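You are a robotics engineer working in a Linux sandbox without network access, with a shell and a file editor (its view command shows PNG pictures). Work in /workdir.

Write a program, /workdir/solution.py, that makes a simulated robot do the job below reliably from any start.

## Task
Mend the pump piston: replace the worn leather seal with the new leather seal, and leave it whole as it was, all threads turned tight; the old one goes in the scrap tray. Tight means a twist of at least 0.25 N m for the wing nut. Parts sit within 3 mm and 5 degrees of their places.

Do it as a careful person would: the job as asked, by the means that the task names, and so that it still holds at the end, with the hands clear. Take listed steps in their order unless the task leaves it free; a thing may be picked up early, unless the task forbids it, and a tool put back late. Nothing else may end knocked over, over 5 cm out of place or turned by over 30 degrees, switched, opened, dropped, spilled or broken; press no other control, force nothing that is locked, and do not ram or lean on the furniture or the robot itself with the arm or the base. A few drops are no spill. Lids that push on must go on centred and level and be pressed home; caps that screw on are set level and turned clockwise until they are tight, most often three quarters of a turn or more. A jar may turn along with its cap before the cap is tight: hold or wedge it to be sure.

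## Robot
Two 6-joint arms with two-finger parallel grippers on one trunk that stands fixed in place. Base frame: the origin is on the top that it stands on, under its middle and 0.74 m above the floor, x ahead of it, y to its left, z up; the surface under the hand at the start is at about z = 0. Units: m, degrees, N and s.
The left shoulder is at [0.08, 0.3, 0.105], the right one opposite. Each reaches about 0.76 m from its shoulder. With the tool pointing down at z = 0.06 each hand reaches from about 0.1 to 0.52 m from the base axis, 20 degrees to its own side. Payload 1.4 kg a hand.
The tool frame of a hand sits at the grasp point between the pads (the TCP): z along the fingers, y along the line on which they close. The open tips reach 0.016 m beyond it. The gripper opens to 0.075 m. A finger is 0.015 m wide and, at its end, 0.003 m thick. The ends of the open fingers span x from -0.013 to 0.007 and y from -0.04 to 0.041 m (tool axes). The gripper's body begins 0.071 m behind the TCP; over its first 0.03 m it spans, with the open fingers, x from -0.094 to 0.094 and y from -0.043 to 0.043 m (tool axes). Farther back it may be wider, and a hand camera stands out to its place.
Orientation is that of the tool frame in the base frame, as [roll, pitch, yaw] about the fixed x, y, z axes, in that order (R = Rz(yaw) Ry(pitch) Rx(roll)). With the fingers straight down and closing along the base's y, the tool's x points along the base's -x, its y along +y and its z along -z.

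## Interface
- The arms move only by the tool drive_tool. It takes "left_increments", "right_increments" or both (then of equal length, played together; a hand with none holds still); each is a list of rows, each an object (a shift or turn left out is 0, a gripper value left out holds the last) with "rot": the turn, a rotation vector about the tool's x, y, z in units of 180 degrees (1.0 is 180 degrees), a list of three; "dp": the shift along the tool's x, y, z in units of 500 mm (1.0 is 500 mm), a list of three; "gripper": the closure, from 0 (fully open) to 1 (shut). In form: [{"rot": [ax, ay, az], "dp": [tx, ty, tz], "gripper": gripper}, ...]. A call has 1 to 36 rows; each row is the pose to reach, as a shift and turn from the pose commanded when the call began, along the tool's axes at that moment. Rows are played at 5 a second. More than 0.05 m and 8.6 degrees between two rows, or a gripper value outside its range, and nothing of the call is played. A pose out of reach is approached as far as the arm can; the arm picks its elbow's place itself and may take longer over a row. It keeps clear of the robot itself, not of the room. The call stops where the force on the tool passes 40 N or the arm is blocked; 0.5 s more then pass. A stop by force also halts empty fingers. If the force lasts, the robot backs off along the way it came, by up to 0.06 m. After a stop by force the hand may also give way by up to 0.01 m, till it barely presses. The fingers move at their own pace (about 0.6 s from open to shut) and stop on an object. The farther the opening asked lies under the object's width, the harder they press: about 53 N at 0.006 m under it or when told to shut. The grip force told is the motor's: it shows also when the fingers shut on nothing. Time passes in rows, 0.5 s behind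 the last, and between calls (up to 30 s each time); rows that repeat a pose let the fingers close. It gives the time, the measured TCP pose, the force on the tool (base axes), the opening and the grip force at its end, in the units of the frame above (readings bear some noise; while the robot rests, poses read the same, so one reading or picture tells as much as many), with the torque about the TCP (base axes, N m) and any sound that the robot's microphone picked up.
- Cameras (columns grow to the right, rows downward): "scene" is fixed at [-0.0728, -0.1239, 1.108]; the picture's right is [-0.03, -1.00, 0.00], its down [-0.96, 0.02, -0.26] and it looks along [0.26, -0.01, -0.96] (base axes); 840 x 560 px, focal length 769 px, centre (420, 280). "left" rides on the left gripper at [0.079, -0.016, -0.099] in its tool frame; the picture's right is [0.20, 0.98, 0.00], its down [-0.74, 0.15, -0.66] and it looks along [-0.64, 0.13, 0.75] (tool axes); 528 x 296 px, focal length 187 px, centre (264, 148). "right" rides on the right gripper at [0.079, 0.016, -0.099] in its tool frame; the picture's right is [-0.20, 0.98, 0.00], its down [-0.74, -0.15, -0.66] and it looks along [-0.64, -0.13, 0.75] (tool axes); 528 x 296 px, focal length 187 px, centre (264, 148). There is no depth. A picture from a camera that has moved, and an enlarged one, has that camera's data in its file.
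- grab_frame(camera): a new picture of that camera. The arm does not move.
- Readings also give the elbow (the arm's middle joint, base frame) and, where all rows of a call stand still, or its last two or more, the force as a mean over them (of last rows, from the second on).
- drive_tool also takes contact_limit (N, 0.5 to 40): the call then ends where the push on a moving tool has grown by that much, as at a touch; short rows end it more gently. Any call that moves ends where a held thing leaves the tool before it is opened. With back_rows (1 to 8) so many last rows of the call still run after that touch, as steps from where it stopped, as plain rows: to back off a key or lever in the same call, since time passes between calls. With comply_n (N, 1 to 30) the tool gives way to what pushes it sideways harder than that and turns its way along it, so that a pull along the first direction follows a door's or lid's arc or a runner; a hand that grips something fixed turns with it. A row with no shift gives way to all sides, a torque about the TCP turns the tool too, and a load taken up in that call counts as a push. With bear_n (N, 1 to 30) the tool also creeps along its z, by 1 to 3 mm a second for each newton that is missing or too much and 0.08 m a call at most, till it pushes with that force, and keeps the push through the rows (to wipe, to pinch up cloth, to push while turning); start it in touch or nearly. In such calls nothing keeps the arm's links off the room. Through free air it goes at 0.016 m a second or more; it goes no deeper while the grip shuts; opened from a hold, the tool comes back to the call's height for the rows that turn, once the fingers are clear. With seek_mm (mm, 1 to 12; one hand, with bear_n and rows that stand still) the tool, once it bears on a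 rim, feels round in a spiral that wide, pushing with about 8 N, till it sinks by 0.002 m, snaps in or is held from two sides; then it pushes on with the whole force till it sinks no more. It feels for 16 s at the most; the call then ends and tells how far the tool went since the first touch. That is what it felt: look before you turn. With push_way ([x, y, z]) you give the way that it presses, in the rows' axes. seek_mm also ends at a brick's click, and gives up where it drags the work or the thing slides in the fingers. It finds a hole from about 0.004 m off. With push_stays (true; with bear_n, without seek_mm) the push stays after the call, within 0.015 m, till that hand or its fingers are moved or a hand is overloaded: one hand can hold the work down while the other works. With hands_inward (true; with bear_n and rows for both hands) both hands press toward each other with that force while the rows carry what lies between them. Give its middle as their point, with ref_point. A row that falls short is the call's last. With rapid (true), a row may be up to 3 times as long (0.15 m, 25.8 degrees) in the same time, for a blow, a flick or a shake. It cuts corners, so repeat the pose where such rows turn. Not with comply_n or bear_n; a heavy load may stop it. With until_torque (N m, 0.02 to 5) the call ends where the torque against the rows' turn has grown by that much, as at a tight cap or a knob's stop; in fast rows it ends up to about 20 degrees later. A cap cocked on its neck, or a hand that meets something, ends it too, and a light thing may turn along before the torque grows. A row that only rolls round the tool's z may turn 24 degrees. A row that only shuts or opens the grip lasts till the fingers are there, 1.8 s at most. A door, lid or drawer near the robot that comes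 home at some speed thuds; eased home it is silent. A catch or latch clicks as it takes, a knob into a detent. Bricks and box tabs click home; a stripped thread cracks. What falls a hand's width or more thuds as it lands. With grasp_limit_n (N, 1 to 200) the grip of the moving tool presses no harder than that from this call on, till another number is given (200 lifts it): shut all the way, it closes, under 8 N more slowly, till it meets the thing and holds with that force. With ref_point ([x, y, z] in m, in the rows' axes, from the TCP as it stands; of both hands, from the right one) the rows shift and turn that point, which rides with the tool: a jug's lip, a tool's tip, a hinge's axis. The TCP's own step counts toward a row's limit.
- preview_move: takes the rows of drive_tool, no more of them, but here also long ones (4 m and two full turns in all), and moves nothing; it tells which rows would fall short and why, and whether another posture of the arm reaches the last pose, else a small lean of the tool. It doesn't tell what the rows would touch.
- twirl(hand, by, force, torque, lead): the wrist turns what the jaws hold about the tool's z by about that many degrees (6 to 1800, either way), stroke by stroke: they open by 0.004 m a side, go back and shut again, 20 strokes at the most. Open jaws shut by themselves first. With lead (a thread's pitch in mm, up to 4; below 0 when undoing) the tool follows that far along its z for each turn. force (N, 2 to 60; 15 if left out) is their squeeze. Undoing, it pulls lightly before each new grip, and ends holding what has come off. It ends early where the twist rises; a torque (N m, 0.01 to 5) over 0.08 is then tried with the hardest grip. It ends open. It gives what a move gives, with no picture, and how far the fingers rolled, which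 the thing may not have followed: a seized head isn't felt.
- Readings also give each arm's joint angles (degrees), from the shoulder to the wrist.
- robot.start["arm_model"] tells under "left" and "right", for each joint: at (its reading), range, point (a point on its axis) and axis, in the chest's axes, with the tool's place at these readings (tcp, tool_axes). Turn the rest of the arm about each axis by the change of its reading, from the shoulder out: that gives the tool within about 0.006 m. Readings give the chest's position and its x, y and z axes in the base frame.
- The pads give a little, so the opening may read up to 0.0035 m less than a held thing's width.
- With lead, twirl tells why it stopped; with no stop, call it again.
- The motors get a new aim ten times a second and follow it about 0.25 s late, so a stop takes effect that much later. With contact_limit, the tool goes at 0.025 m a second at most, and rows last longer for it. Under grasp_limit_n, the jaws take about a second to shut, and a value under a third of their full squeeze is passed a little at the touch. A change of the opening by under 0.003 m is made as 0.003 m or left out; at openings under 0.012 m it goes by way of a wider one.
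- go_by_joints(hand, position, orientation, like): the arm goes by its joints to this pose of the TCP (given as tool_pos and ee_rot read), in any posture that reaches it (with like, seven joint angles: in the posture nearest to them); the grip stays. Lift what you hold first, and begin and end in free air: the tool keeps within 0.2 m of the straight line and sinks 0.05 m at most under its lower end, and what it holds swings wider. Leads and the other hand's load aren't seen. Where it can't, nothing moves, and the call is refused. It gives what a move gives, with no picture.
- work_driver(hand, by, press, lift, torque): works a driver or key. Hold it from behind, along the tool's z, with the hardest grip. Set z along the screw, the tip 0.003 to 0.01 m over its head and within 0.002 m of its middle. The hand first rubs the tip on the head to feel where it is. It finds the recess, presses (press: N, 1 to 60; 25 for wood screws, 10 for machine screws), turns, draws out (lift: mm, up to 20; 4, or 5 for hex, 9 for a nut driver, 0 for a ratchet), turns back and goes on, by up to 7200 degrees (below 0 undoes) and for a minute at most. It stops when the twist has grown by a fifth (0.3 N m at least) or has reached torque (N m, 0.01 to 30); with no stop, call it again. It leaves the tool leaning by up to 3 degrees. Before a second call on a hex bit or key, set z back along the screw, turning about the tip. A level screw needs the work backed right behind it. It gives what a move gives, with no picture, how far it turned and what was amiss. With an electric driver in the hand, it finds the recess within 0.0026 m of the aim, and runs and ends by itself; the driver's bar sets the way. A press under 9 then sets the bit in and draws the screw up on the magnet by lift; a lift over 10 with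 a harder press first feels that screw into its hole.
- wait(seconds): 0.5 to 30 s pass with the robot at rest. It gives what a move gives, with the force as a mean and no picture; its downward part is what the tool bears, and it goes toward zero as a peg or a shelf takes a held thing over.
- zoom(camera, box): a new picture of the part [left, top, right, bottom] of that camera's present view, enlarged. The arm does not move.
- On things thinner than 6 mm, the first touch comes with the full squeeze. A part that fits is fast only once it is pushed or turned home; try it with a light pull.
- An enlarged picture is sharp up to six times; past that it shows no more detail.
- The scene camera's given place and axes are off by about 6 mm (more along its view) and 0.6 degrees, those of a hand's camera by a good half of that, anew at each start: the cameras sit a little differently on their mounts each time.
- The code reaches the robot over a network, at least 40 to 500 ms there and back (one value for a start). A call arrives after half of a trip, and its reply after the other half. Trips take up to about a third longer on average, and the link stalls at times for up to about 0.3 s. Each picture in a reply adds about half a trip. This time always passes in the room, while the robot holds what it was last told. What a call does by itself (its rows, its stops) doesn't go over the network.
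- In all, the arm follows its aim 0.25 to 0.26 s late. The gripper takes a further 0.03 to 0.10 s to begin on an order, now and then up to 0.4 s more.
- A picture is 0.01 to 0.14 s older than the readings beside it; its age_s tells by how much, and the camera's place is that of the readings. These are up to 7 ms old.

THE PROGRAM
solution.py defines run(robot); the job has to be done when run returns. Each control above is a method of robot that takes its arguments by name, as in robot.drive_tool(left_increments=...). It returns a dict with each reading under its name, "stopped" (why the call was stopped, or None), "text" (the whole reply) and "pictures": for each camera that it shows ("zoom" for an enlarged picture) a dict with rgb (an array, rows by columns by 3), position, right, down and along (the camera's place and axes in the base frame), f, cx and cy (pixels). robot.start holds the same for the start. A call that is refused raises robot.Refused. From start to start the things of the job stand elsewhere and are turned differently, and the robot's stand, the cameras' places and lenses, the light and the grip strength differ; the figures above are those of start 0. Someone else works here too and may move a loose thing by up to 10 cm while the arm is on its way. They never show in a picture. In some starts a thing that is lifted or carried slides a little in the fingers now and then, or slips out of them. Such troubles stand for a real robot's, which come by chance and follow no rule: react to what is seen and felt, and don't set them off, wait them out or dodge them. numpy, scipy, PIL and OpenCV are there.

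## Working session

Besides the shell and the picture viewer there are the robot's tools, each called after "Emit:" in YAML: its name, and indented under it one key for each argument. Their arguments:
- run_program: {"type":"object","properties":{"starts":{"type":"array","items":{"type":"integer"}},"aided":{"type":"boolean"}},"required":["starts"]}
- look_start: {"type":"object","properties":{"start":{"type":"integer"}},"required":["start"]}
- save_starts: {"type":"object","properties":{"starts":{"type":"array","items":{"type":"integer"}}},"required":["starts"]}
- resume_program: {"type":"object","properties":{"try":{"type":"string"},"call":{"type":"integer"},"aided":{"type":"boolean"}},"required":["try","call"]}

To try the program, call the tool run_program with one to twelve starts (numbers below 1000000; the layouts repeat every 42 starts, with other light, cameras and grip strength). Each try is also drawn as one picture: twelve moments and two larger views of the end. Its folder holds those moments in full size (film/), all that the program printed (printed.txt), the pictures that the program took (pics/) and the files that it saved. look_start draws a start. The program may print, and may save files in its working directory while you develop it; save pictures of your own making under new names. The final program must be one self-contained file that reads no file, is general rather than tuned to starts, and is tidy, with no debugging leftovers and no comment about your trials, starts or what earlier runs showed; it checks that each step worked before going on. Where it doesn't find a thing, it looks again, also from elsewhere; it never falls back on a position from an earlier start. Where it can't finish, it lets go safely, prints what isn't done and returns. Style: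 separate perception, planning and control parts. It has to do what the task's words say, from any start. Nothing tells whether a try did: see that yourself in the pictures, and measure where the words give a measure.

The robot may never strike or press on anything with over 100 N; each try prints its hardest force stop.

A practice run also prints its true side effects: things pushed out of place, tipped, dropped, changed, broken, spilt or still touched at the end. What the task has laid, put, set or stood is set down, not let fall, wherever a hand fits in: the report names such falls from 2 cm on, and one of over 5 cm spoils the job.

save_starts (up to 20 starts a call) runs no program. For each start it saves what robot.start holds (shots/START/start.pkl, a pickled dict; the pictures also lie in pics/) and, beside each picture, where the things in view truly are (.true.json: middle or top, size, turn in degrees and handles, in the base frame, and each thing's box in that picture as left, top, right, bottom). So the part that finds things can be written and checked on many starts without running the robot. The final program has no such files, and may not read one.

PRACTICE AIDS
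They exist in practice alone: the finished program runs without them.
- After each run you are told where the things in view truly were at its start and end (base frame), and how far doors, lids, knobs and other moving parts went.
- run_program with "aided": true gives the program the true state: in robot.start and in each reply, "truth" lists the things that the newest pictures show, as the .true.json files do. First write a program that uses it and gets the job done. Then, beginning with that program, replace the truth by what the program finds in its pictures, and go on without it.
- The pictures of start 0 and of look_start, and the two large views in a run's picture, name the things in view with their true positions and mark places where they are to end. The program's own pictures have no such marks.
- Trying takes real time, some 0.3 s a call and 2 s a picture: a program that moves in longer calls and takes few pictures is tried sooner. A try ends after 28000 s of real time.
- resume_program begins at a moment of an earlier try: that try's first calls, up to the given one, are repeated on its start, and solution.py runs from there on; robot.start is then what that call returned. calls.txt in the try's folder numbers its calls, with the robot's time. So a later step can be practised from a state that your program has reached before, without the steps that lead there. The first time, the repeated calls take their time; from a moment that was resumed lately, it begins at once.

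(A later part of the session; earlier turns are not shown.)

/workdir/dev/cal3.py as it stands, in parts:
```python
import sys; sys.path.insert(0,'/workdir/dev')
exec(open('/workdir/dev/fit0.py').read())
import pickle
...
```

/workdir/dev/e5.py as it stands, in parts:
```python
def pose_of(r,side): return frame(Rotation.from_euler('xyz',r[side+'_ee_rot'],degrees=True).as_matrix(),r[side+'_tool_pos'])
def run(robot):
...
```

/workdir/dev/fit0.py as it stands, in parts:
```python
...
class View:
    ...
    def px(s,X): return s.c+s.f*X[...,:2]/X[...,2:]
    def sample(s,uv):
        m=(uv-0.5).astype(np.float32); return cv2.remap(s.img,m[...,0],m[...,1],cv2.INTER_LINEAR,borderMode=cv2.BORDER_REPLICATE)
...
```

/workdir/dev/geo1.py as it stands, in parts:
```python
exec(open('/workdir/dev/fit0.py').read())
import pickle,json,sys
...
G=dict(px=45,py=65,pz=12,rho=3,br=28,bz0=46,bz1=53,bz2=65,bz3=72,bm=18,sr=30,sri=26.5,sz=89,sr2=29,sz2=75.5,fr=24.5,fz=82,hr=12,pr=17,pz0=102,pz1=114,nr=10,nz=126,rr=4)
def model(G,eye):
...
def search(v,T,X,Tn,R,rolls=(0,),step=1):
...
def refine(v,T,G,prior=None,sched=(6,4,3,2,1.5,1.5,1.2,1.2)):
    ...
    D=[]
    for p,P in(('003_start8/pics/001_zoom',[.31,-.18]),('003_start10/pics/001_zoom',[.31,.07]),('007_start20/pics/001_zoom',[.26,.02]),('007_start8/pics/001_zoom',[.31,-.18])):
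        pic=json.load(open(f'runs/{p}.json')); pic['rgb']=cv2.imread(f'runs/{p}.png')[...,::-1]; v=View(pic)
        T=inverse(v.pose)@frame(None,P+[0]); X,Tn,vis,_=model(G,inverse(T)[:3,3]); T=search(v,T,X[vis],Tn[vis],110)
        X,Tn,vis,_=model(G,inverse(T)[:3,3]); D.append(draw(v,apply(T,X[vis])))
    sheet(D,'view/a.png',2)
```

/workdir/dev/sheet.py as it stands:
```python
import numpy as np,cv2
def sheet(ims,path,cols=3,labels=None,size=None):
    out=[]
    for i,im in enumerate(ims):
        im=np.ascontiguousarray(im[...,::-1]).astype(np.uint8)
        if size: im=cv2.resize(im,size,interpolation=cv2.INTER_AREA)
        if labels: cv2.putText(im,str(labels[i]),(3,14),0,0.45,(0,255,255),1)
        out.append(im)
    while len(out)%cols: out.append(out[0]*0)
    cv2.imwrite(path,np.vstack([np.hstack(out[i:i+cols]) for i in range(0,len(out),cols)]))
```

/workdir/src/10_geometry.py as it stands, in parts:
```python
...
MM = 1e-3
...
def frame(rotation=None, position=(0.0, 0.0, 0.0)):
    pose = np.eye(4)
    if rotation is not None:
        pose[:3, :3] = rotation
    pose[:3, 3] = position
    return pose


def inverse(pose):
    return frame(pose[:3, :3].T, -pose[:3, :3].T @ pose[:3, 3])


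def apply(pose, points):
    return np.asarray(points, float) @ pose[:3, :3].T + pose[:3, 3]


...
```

```bash
cd /workdir; cat > dev/geo3.py <<'E'
import sys; sys.path.insert(0,'/workdir/dev')
from geo1 import *
G.update(px=45,py=65,pz=10,br=28,bz1=52,bm=17.7,sri=26.6,sr2=28.7,sz2=75)
def rect(v,T,o,a,b,ra,rb,k):
    A,B=np.meshgrid(np.arange(ra[0],ra[1],1/k),np.arange(rb[1],rb[0],-1/k))
    X=(np.array(o)+A[...,None]*np.array(a)+B[...,None]*np.array(b))*MM
    im=np.clip((v.sample(v.px(apply(T,X)))/255)**0.7*290,0,255).astype(np.uint8)
    st=5 if k>6 else 10
    for t in range(-100,200,st):
        x=int((t-ra[0])*k); y=int((rb[1]-t)*k)
        im[::4,x:x+1]=(0,255,255) if 0<=x else im[::4,x:x+1]
        if 0<=y: im[y:y+1,::4]=(0,255,255)
        cv2.putText(im,str(t),(x+2,10),0,0.35,(255,255,0),1); cv2.putText(im,str(t),(2,y-2),0,0.35,(255,255,0),1)
    return cv2.copyMakeBorder(im,0,400-im.shape[0],0,720-im.shape[1],0)
out=[]
for p,P in(('003_start10/pics/001_zoom',[.31,.07]),('007_start20/pics/001_zoom',[.26,.02]),('007_start8/pics/001_zoom',[.31,-.18]),('003_start8/pics/001_zoom',[.31,-.18])):
    pic=json.load(open(f'runs/{p}.json')); pic['rgb']=cv2.imread(f'runs/{p}.png')[...,::-1]; v=View(pic)
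    T=inverse(v.pose)@frame(None,P+[0]); X,Tn,vis,_=model(G,inverse(T)[:3,3]); T=search(v,T,X[vis],Tn[vis],110); T,_=refine(v,T,G)
    if '10/' in p:
        out.append(rect(v,T,[0,0,14],[0,1,0],[1,0,0],(-70,70),(-50,50),4))
        out.append(rect(v,T,[0,0,134],[0,1,0],[1,0,0],(-30,30),(-15,15),12))
    elif '003' in p: out.append(rect(v,T,[0,-30,0],[1,0,0],[0,0,1],(-40,40),(0,50),8)); out.append(rect(v,T,[-2,0,0],[0,1,0],[0,0,1],(-30,30),(110,142),12))
    elif '20/' in p: out.append(rect(v,T,[-2,0,0],[0,1,0],[0,0,1],(-30,30),(110,142),12)); out.append(rect(v,T,[-21,0,0],[0,1,0],[0,0,1],(-45,45),(0,50),8))
sheet(out,'view/a.png',2)
E
python3 dev/geo3.py
```

```text
(no output)
```

View /workdir/view/a.png

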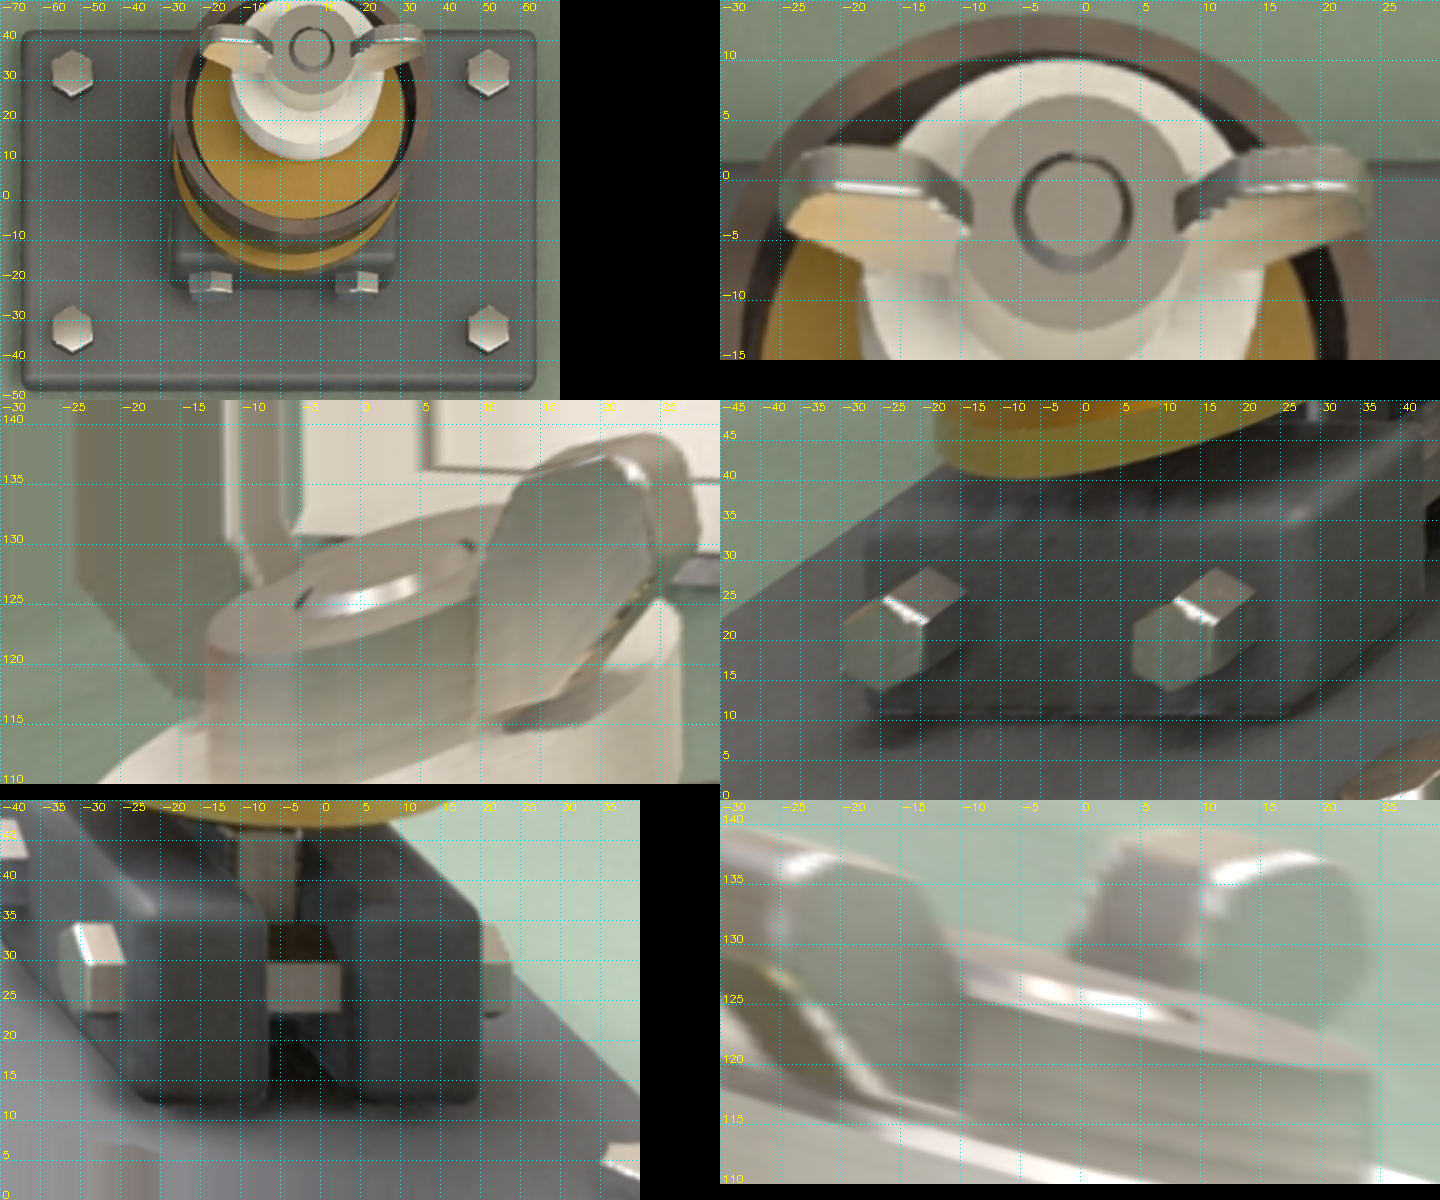

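```bash
cd /workdir; cat > dev/tips2.py <<'E'
import sys; sys.path.insert(0,'/workdir/dev')
exec(open('/workdir/dev/fit0.py').read())
import pickle
from sheet import sheet
log,st=pickle.load(open(f'runs/008_start10/log.pkl','rb'))
def rect(v,T,o,a,b,ra,rb,k):
    A,B=np.meshgrid(np.arange(ra[0],ra[1],1/k),np.arange(rb[1],rb[0],-1/k))
    X=(np.array(o)+A[...,None]*np.array(a)+B[...,None]*np.array(b))*MM
    im=np.clip((v.sample(v.px(apply(T,X)))/255)**0.6*300,0,255).astype(np.uint8)
    st=5 if k>10 else 10
    for t in range(-100,200,st):
        x=int((t-ra[0])*k); y=int((rb[1]-t)*k)
        if x>=0: im[::4,x:x+1]=(0,255,255)
        if 0<=y: im[y:y+1,::4]=(0,255,255)
        cv2.putText(im,str(t),(x+2,10),0,0.35,(0,0,255),1); cv2.putText(im,str(t),(2,y-2),0,0.35,(0,0,255),1)
    return cv2.copyMakeBorder(im,0,600-im.shape[0],0,420-im.shape[1],0)
out=[]
for i,k,ra,rb,rx in((0,14,(-8,22),(-22,20),(-20,10)),(1,6,(-20,50),(-78,22),(-55,15))):
    side,rd,pic=log[i]; tool=frame(Rotation.from_euler('xyz',rd[side+'_ee_rot'],degrees=True).as_matrix(),rd[side+'_tool_pos'])
    v=View(pic); M=inverse(tool)@v.pose; M[:3,3]=np.array([7+69.47,-14.7,15.5-112.4])*MM
    out.append(rect(v,inverse(M),[7,-37.5,0],[0,-1,0],[0,0,1],ra,rb,k))
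    out.append(rect(v,inverse(M),[0,37.5,0],[1,0,0],[0,0,1],rx,rb,k))
sheet(out,'view/a.png',4)
E
python3 dev/tips2.py
```

```text
(no output)
```

View /workdir/view/a.png

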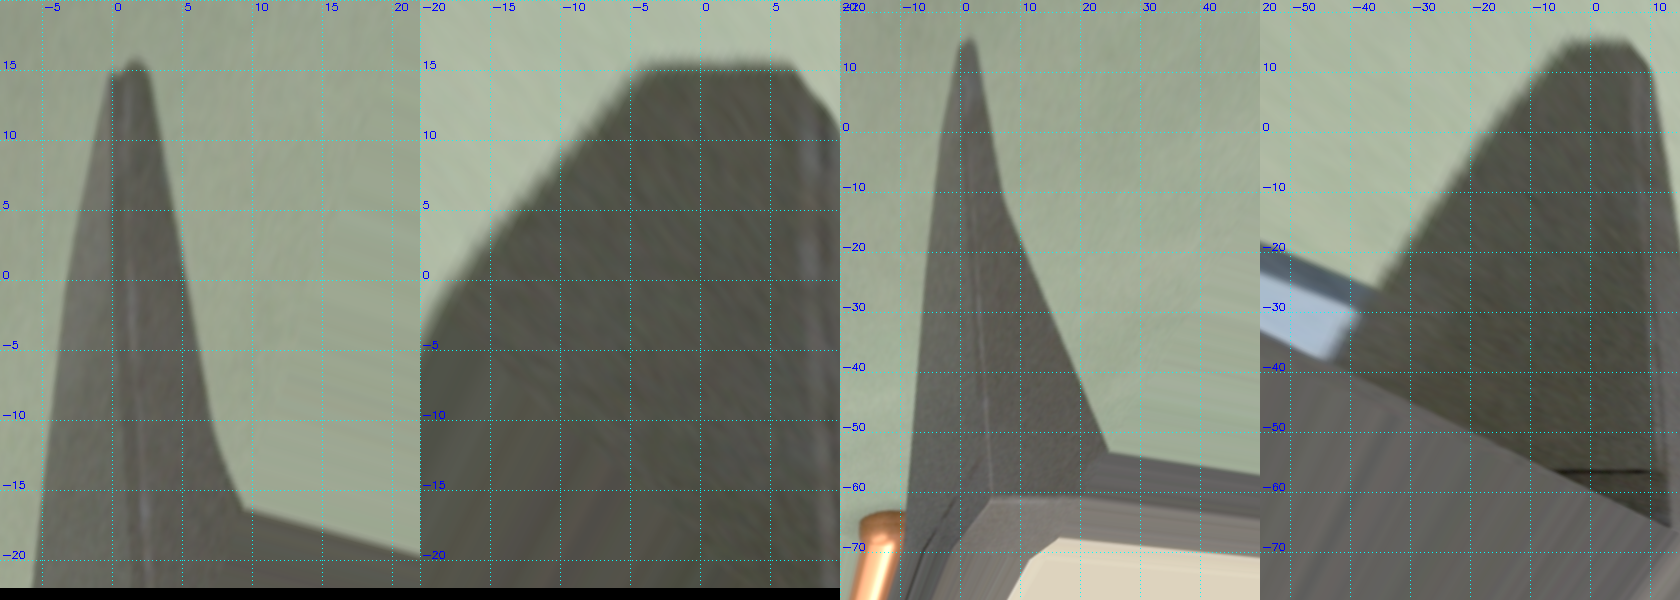

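```bash
cd /workdir; ls; ls src dev view | head -100; cat src/00_head.py src/10_geometry.py src/20_kinematics.py
```

```text
dev
mont.py
pics
runs
shots
solution.py
src
start0
summ.py
view
dev:
base.py
cal2.py
cal3.py
calib1.pkl
e1.py
e2.py
e3.py
e4.py
e5.py
fit0.py
geo1.py
geo2.py
geo3.py
kin.py
sheet.py
t.py
tips.py
tips2.py

src:
00_head.py
10_geometry.py
20_kinematics.py

view:
a.png
m1.png
m2.png
"""Mend the pump piston: swap the worn leather seal for the new one."""

from dataclasses import dataclass, field

import cv2
import numpy as np
from scipy.optimize import least_squares
from scipy.spatial.transform import Rotation

# ======================================================================== geometry

MM = 1e-3
UP = np.array([0.0, 0.0, 1.0])


def unit(v):
    v = np.asarray(v, float)
    return v / np.maximum(np.linalg.norm(v, axis=-1, keepdims=True), 1e-12)


def turn(rotvec):
    return cv2.Rodrigues(np.asarray(rotvec, float).reshape(3, 1))[0]


def turn_z(angle):
    return turn([0.0, 0.0, angle])


def rotvec_of(rotation):
    return Rotation.from_matrix(rotation).as_rotvec()


def nearest_rotation(matrix):
    u, _, vt = np.linalg.svd(matrix)
    return u @ vt


def turn_between(a, b):
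    """The shortest rotation that takes the direction a to the direction b."""
    a, b = unit(a), unit(b)
    axis = np.cross(a, b)
    if np.linalg.norm(axis) < 1e-9:
        axis = np.cross(a, [1.0, 0.0, 0.0] if abs(a[0]) < 0.9 else [0.0, 1.0, 0.0])
        return np.eye(3) if a @ b > 0 else turn(unit(axis) * np.pi)
    return turn(unit(axis) * np.arctan2(np.linalg.norm(axis), a @ b))


def angle_between(a, b):
    return float(np.arccos(np.clip(unit(a) @ unit(b), -1.0, 1.0)))


def wrap(angle, period=2 * np.pi):
    return (angle + period / 2) % period - period / 2


def frame(rotation=None, position=(0.0, 0.0, 0.0)):
    pose = np.eye(4)
    if rotation is not None:
        pose[:3, :3] = rotation
    pose[:3, 3] = position
    return pose


def inverse(pose):
    return frame(pose[:3, :3].T, -pose[:3, :3].T @ pose[:3, 3])


def apply(pose, points):
    return np.asarray(points, float) @ pose[:3, :3].T + pose[:3, 3]


def shifted(pose, shift):
    return frame(pose[:3, :3], pose[:3, 3] + np.asarray(shift, float))


def difference(pose, reference):
    """Shift and rotation vector, in the outer frame's axes, from reference to pose."""
    return np.r_[pose[:3, 3] - reference[:3, 3], rotvec_of(pose[:3, :3] @ reference[:3, :3].T)]


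def displaced(pose, change):
    return frame(turn(change[3:]) @ pose[:3, :3], pose[:3, 3] + change[:3])


def heading(vector):
    return float(np.arctan2(vector[1], vector[0]))


def along(angle):
    return np.array([np.cos(angle), np.sin(angle), 0.0])


class Chain:
    """Forward and inverse kinematics of one arm, in the terms of its readings."""

    JOINTS = [0, 1, 3, 4, 5, 6]

    def __init__(self, start, side):
        model = start["arm_model"][side]
        chest = np.array(start["chest position"])
        self.rest = np.radians(model["at"])[self.JOINTS]
        self.limits = np.radians(model["range"])[self.JOINTS]
        self.points = np.array(model["point"])[self.JOINTS] + chest
        self.axes = unit(np.array(model["axis"])[self.JOINTS])
        self.tool = frame(nearest_rotation(np.array(model["tool_axes"]).T), model["tcp"] + chest)
        self.base = self.points[0]
        out = unit(np.cross(self.axes[1], UP))
        wrist = self.points[5] + self.axes[5] * ((self.points[4] - self.points[5]) @ self.axes[5])
        self.wrist = apply(inverse(self.tool), wrist)
        corners = [complex((p - self.base) @ out, p[2]) for p in (*self.points[1:4], wrist)]
        self.shoulder = corners[0]
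        self.links = np.diff(corners)
        self.heading = heading(out)

    def walk(self, joints):
        """The tool's pose, and each joint's point and axis."""
        rotation, shift = np.eye(3), np.zeros(3)
        points, axes = [], []
        for point, axis, change in zip(self.points, self.axes, joints - self.rest):
            points.append(rotation @ point + shift)
            axes.append(rotation @ axis)
            rotation = rotation @ turn(axis * change)
            shift = points[-1] - rotation @ point
        return frame(rotation, shift) @ self.tool, np.array(points), np.array(axes)

    def pose(self, joints):
        return self.walk(joints)[0]

    def jacobian(self, joints):
        pose, points, axes = self.walk(joints)
        return np.vstack([np.cross(axes, pose[:3, 3] - points).T, axes.T])

    def joints(self, pose):
        """The elbow-up joint angles for a pose, or None where the links are too short."""
        pointing = pose[:3, 2]
        wrist = apply(pose, self.wrist)
        bearing = heading(wrist - self.base)
        out = along(bearing)
        hand = complex(pointing @ out, pointing[2])
        upper, fore, drop = np.abs(self.links)
        span = complex((wrist - self.base) @ out, wrist[2]) - drop * hand / abs(hand) - self.shoulder
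        cosine = (upper ** 2 + abs(span) ** 2 - fore ** 2) / (2 * upper * abs(span))
        if abs(cosine) > 0.998:
            return None
        elbow = upper * span / abs(span) * np.exp(1j * np.arccos(cosine))
        pitches = np.angle(self.links / np.array([elbow, span - elbow, hand]))
        change = np.zeros(6)
        change[0] = wrap(bearing - self.heading) * np.sign(self.axes[0, 2])
        change[1:4] = np.diff(np.r_[0.0, pitches])
        left = (turn(self.axes[0] * change[0]) @ turn(self.axes[1] * pitches[2])).T
        left = left @ pose[:3, :3] @ self.tool[:3, :3].T
        lean, roll = self.axes[4], self.axes[5]
        change[4] = np.arctan2(np.cross(roll, left @ roll) @ lean, roll @ left @ roll)
        change[5] = rotvec_of(turn(-lean * change[4]) @ left) @ roll
        return self.rest + change

    def room(self, joints):
        """How far the joint that is nearest to an end of its range stays from it."""
        if joints is None:
            return -np.inf
        return float(min((joints - self.limits[:, 0]).min(), (self.limits[:, 1] - joints).min()))
```

```bash
cd /workdir; cat dev/base.py; cat dev/fit0.py; cat dev/geo1.py
```

```text
import numpy as np, cv2, pickle, time
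from scipy.spatial.transform import Rotation as Rot
np.set_printoptions(precision=4,suppress=True,linewidth=150)
def proj(p,P):
    d=np.array(P)-p['position']; z=d@p['along']
    return np.stack([p['cx']+p['f']*(d@p['right'])/z,p['cy']+p['f']*(d@p['down'])/z],-1)
def rpy(e): return Rot.from_euler('xyz',e,degrees=True).as_matrix()
def down(yaw,pitch=0):
    return rpy([0,0,yaw])@rpy([0,-pitch,0])@np.diag([-1.,1,-1])
class Arm:
    def __init__(s,robot,side):
        s.r=robot; s.side=side; s.last=robot.start; s.p,s.R=s.pose(); s.g=0.
    def pose(s): return np.array(s.last[s.side+'_tool_pos']),rpy(s.last[s.side+'_ee_rot'])
    def rows(s,p,R,g=None,step=0.03,astep=6.,hold=0):
        d=s.R.T@(np.array(p)-s.p); w=Rot.from_matrix(s.R.T@R).as_rotvec()
        n=int(max(1,np.ceil(np.linalg.norm(d)/step),np.ceil(np.degrees(np.linalg.norm(w))/astep)))
        rows=[{'dp':list(d*min(i,n)/n/0.5),'rot':list(w*min(i,n)/n/np.pi)} for i in range(1,n+1+hold)]
        if g is not None:
            for r in rows: r['gripper']=g
        return rows
    def go(s,p,R=None,g=None,step=0.03,astep=6.,hold=0,show=True,**kw):
        R=s.R if R is None else R
        s.last=s.r.drive_tool(**{s.side+'_increments':s.rows(p,R,g,step,astep,hold)},**kw)
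        s.p=np.array(p,float); s.R=R
        if show: s.show()
        return s.last
    def show(s,tag=''):
        p,R=s.pose(); L=s.last; k=s.side
        print(tag,'t%.1f'%L['clock'],'cmd',s.p,'err mm',((p-s.p)*1e3).round(1),'rot',np.degrees(Rot.from_matrix(R@s.R.T).as_rotvec()).round(1),'F',L[k+'_force'],'T',L[k+'_ft_torque'],'gap',L[k+'_finger_gap'],L[k+'_grasp_force'],'q',L[k+'_joint angles'],L['stopped'])
def truth(r): return {t['name']:t for t in r['truth'] if 'centre' in t}
def zoom_at(robot,cam,pic,P,half):
    c=proj(pic,P); H,W=pic['rgb'].shape[:2]
    h=half; w=half*W/H
    x=np.clip(c[0],w,W-w); y=np.clip(c[1],h,H-h)
    return robot.zoom(camera=cam,box=[int(x-w),int(y-h),int(x+w),int(y+h)])
STD=('clock','left_','right_','chest ','left joints allow','right joints allow')
def extra(r):
    return ' | '.join(l for l in r['text'].split('\n') if not l.startswith(STD))
def _show(s,tag=''):
    p,R=s.pose(); L=s.last; k=s.side
    print(tag,'t%.1f'%L['clock'],'cmd',s.p,'e',((p-s.p)*1e3).round(1),np.degrees(Rot.from_matrix(R@s.R.T).as_rotvec()).round(1),'F',L[k+'_force'],'T',L[k+'_ft_torque'],'g',L[k+'_finger_gap'],L[k+'_grasp_force'],L['stopped'] or '',extra(L))
Arm.show=_show
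import numpy as np, cv2
from scipy.spatial.transform import Rotation
exec(open('/workdir/src/10_geometry.py').read())
class View:
    def __init__(s,pic):
        s.rgb=np.ascontiguousarray(pic['rgb']); s.f,s.c=float(pic['f']),np.array([pic['cx'],pic['cy']],float)
        s.pose=frame(nearest_rotation(np.c_[pic['right'],pic['down'],pic['along']]),pic['position'])
        s.img=cv2.GaussianBlur(s.rgb.astype(np.float32),(0,0),0.7)
    def px(s,X): return s.c+s.f*X[...,:2]/X[...,2:]
    def sample(s,uv):
        m=(uv-0.5).astype(np.float32); return cv2.remap(s.img,m[...,0],m[...,1],cv2.INTER_LINEAR,borderMode=cv2.BORDER_REPLICATE)
def circle(r,z,n=48):
    a=(np.arange(n)+0.5)*2*np.pi/n
    return np.c_[r*np.cos(a),r*np.sin(a),np.full(n,z)],np.c_[-np.sin(a),np.cos(a),0*a]
def line(a,b,n):
    a,b=np.array(a,float),np.array(b,float); t=((np.arange(n)+1)/(n+1))[:,None]
    return a+(b-a)*t,np.tile(unit(b-a),(n,1))
def sil(r0,z0,r1,z1,eye,n=6):
    k=(r1-r0)/(z1-z0); c=np.clip((r0+k*(eye[2]-z0))/np.hypot(*eye[:2]),-1,1); out=[]
    for s in(1,-1):
        a=heading(eye)+s*np.arccos(c); u=along(a); out.append(line(u*r0+UP*z0,u*r1+UP*z1,n))
    return np.vstack([o[0] for o in out]),np.vstack([o[1] for o in out])
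def hid_tube(X,eye,ri,ro,z0,z1,e=0.0004):
    d=eye-X; dz=np.where(np.abs(d[:,2])<1e-9,1e-9,d[:,2])
    ta,tb=(z0+e-X[:,2])/dz,(z1-e-X[:,2])/dz
    t0,t1=np.maximum(np.minimum(ta,tb),0),np.minimum(np.maximum(ta,tb),1)
    tm=np.clip(-(X[:,:2]*d[:,:2]).sum(1)/np.maximum((d[:,:2]**2).sum(1),1e-12),t0,t1)
    r=lambda t:np.linalg.norm(X[:,:2]+d[:,:2]*t[:,None],axis=1)
    return (t1>t0)&(r(tm)<ro-e)&(np.maximum(r(t0),r(t1))>ri+e)
def hid_box(X,eye,lo,hi):
    d=eye-X; d=np.where(np.abs(d)<1e-9,1e-9,d); ta,tb=(lo-X)/d,(hi-X)/d
    return np.maximum(np.minimum(ta,tb).max(1),0)<np.minimum(np.maximum(ta,tb).min(1),1)
def roundbox(h,z0,z1,rho,eye,n=20):
    lo=np.array([-h[0]+rho,-h[1]+rho,z0+rho]); hi=np.array([h[0]-rho,h[1]-rho,z1-rho]); P=[];T=[];ok=[]
    for ax in range(2):
        o=1-ax
        for so in(-1,1):
            for top in(0,1):
                a=np.zeros(3); a[o]=hi[o] if so>0 else lo[o]; a[2]=hi[2] if top else lo[2]; b=a.copy(); a[ax]=lo[ax]; b[ax]=hi[ax]
                w=eye-a; w[ax]=0; L=np.linalg.norm(w); t=unit(b-a); m=np.cross(t,w/L); out=np.zeros(3); out[o]=so; out[2]=1 if top else -1
                m*=np.sign(m@out); nn=m*np.sqrt(1-(rho/L)**2)+w/L*rho/L
                X,Tt=line(a+nn*rho,b+nn*rho,n); P.append(X);T.append(Tt); ok.append(np.full(n,nn[o]*so>=0 and nn[2]*out[2]>=0))
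    return np.vstack(P),np.vstack(T),np.concatenate(ok)
def edges(v,Xc,Tc,reach,sigma):
    uv=v.px(Xc); t=unit(v.px(Xc+1e-4*Tc)-uv); nrm=np.c_[-t[:,1],t[:,0]]
    s=np.arange(-reach-2,reach+2.01,0.5)
    prof=sum(v.sample(uv[:,None]+nrm[:,None]*s[None,:,None]+t[:,None]*k) for k in(-1.5,0,1.5))/3
    g=np.linalg.norm(prof[:,3:]+prof[:,2:-1]-prof[:,1:-2]-prof[:,:-3],axis=2)/2; s=(s[1:-2]+s[2:-1])/2
    pk=(g[:,1:-1]>=g[:,:-2])&(g[:,1:-1]>g[:,2:])
    sc=np.where(pk,np.sqrt(np.minimum(g[:,1:-1],25))*np.exp(-0.5*(s[1:-1]/sigma)**2),0); j=sc.argmax(1)+1; i=np.arange(len(uv))
    a,b,c=g[i,j-1],g[i,j],g[i,j+1]; off=s[j]+0.5*np.clip(0.5*(a-c)/np.minimum(a-2*b+c,-1e-6),-1,1)
    H,W=v.rgb.shape[:2]; ins=(uv>3).all(1)&(uv[:,0]<W-3)&(uv[:,1]<H-3)&(Xc[:,2]>0.01)
    return uv+nrm*off[:,None],nrm,np.where(ins&(sc.max(1)>0),b,0)
def draw(v,Xc,col=(0,255,255),im=None,k=1):
    im=cv2.resize(v.rgb,None,fx=k,fy=k,interpolation=cv2.INTER_CUBIC) if im is None else im
    for u in v.px(Xc)*k:
        if np.abs(u).max()<1e4: cv2.circle(im,tuple(int(x) for x in np.round((u-0.5)*16)),12,col,-1,cv2.LINE_AA,4)
    return im
exec(open('/workdir/dev/fit0.py').read())
import pickle,json,sys
from sheet import sheet
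G=dict(px=45,py=65,pz=12,rho=3,br=28,bz0=46,bz1=53,bz2=65,bz3=72,bm=18,sr=30,sri=26.5,sz=89,sr2=29,sz2=75.5,fr=24.5,fz=82,hr=12,pr=17,pz0=102,pz1=114,nr=10,nz=126,rr=4)
def model(G,eye):
    g={k:v*MM for k,v in G.items()}; F=[]
    for n,r,z in(('b0','br','bz0'),('b1','br','bz1'),('b2','br','bz2'),('b3','br','bz3'),('s','sr','sz'),('si','sri','sz'),('s2','sr2','sz2'),('f','fr','fz'),('h','hr','fz'),('p0','pr','pz0'),('p1','pr','pz1'),('n0','nr','pz1'),('n1','nr','nz'),('bm','bm','bz1')):
        F.append((n,)+circle(g[r],g[z]))
    for n,a in(('Sb',('br','bz0','br','bz1')),('Sb2',('br','bz2','br','bz3')),('Sm',('bm','bz1','bm','bz2')),('Ss',('sr2','sz2','sr','sz')),('Sh',('hr','fz','hr','pz0')),('Sp',('pr','pz0','pr','pz1')),('Sn',('nr','pz1','nr','nz'))):
        F.append((n,)+sil(*[g[k] for k in a],eye))
    X,T,ok=roundbox((g['px'],g['py']),0,g['pz'],g['rho'],eye); F.append(('plate',X,T))
    names=np.concatenate([[f[0]]*len(f[1]) for f in F]); X=np.vstack([f[1] for f in F]); T=np.vstack([f[2] for f in F])
    vis=np.ones(len(X),bool); vis[-len(ok):]=ok
    for t in((0,g['br'],g['bz0'],g['bz1']),(0,g['bm'],g['bz1'],g['bz2']),(0,g['br'],g['bz2'],g['bz3']),(0,g['sr2']-0.001,g['bz3'],g['sz2']),(0,g['sr2'],g['sz2'],g['fz']),(g['sri'],g['sr']-0.0003,g['fz'],g['sz']),(0,g['hr'],g['fz'],g['pz0']),(0,g['pr'],g['pz0'],g['pz1']),(0,g['nr'],g['pz1'],g['nz'])):
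        vis&=~hid_tube(X,eye,*t,e=0.0002)
    vis&=~hid_box(X,eye,np.array([-.025,-.033,.012]),np.array([.025,.033,.04]))
    vis&=~hid_box(X,eye,np.array([-.003,-.025,.116]),np.array([.003,.025,.137]))
    return X,T,vis,names
def search(v,T,X,Tn,R,rolls=(0,),step=1):
    im=cv2.GaussianBlur(v.img,(0,0),1.0); gx=cv2.Sobel(im,-1,1,0)/8; gy=cv2.Sobel(im,-1,0,1)/8
    A,B,C=(gx*gx).sum(2),(gx*gy).sum(2),(gy*gy).sum(2); H,W=A.shape
    maps=[np.pad(np.minimum(np.sqrt(np.maximum(A*np.cos(a)**2+2*B*np.cos(a)*np.sin(a)+C*np.sin(a)**2,0)),6)-0.7*np.minimum(np.sqrt(np.maximum(C*np.cos(a)**2-2*B*np.cos(a)*np.sin(a)+A*np.sin(a)**2,0)),6),2*R+1) for a in np.arange(12)*np.pi/12]
    best=(-1e9,)
    c=apply(T,X.mean(0))
    for ro in rolls:
        T1=frame(turn(unit(c)*ro))@T; Xc=apply(T1,X); uv=v.px(Xc); t=unit(v.px(Xc+1e-4*Tn@T1[:3,:3].T)-uv); k=np.round((np.arctan2(t[:,1],t[:,0])+np.pi/2)/(np.pi/12)).astype(int)%12
        S=np.zeros((2*R+1,2*R+1),np.float32)
        for (x,y),kk in zip(np.floor(uv).astype(int),k):
            if -R<x<W+R and -R<y<H+R: S+=maps[kk][y+R+1:y+3*R+2,x+R+1:x+3*R+2]
        y,x=np.unravel_index(S.argmax(),S.shape)
        if S.max()>best[0]:
            u=v.px(c)+[x-R,y-R]; best=(S.max(),frame(turn_between(c,np.r_[(u-v.c)/v.f,1]))@T1)
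    return best[1]
def refine(v,T,G,prior=None,sched=(6,4,3,2,1.5,1.5,1.2,1.2)):
    for sg in sched:
        eye=inverse(T)[:3,3]; X,Tn,vis,names=model(G,eye); Xc=apply(T,X)
        m,nrm,st=edges(v,Xc,Tn@T[:3,:3].T,int(2*sg+1),sg); ok=vis&(st>2.0)
        for it in range(4):
            Xc=apply(T,X); r=((m-v.px(Xc))*nrm).sum(1); w=ok*np.minimum(st/10,1)/(1+(r/(0.4*sg))**2)
            gX=np.c_[nrm,-(nrm*Xc[:,:2]).sum(1)/Xc[:,2]]*v.f/Xc[:,2:]; c=T[:3,3]
            J=np.c_[gX,np.cross(Xc-c,gX)]; d=np.linalg.solve((J.T*w)@J+np.diag([1e4]*3+[1e3]*3),(J.T*w)@r); T=displaced(T,d)
    return T,(m,nrm,w,r,ok,vis,names)
if __name__=='__main__':
    D=[]
    for p,P in(('003_start8/pics/001_zoom',[.31,-.18]),('003_start10/pics/001_zoom',[.31,.07]),('007_start20/pics/001_zoom',[.26,.02]),('007_start8/pics/001_zoom',[.31,-.18])):
        pic=json.load(open(f'runs/{p}.json')); pic['rgb']=cv2.imread(f'runs/{p}.png')[...,::-1]; v=View(pic)
        T=inverse(v.pose)@frame(None,P+[0]); X,Tn,vis,_=model(G,inverse(T)[:3,3]); T=search(v,T,X[vis],Tn[vis],110)
        X,Tn,vis,_=model(G,inverse(T)[:3,3]); D.append(draw(v,apply(T,X[vis])))
    sheet(D,'view/a.png',2)
```

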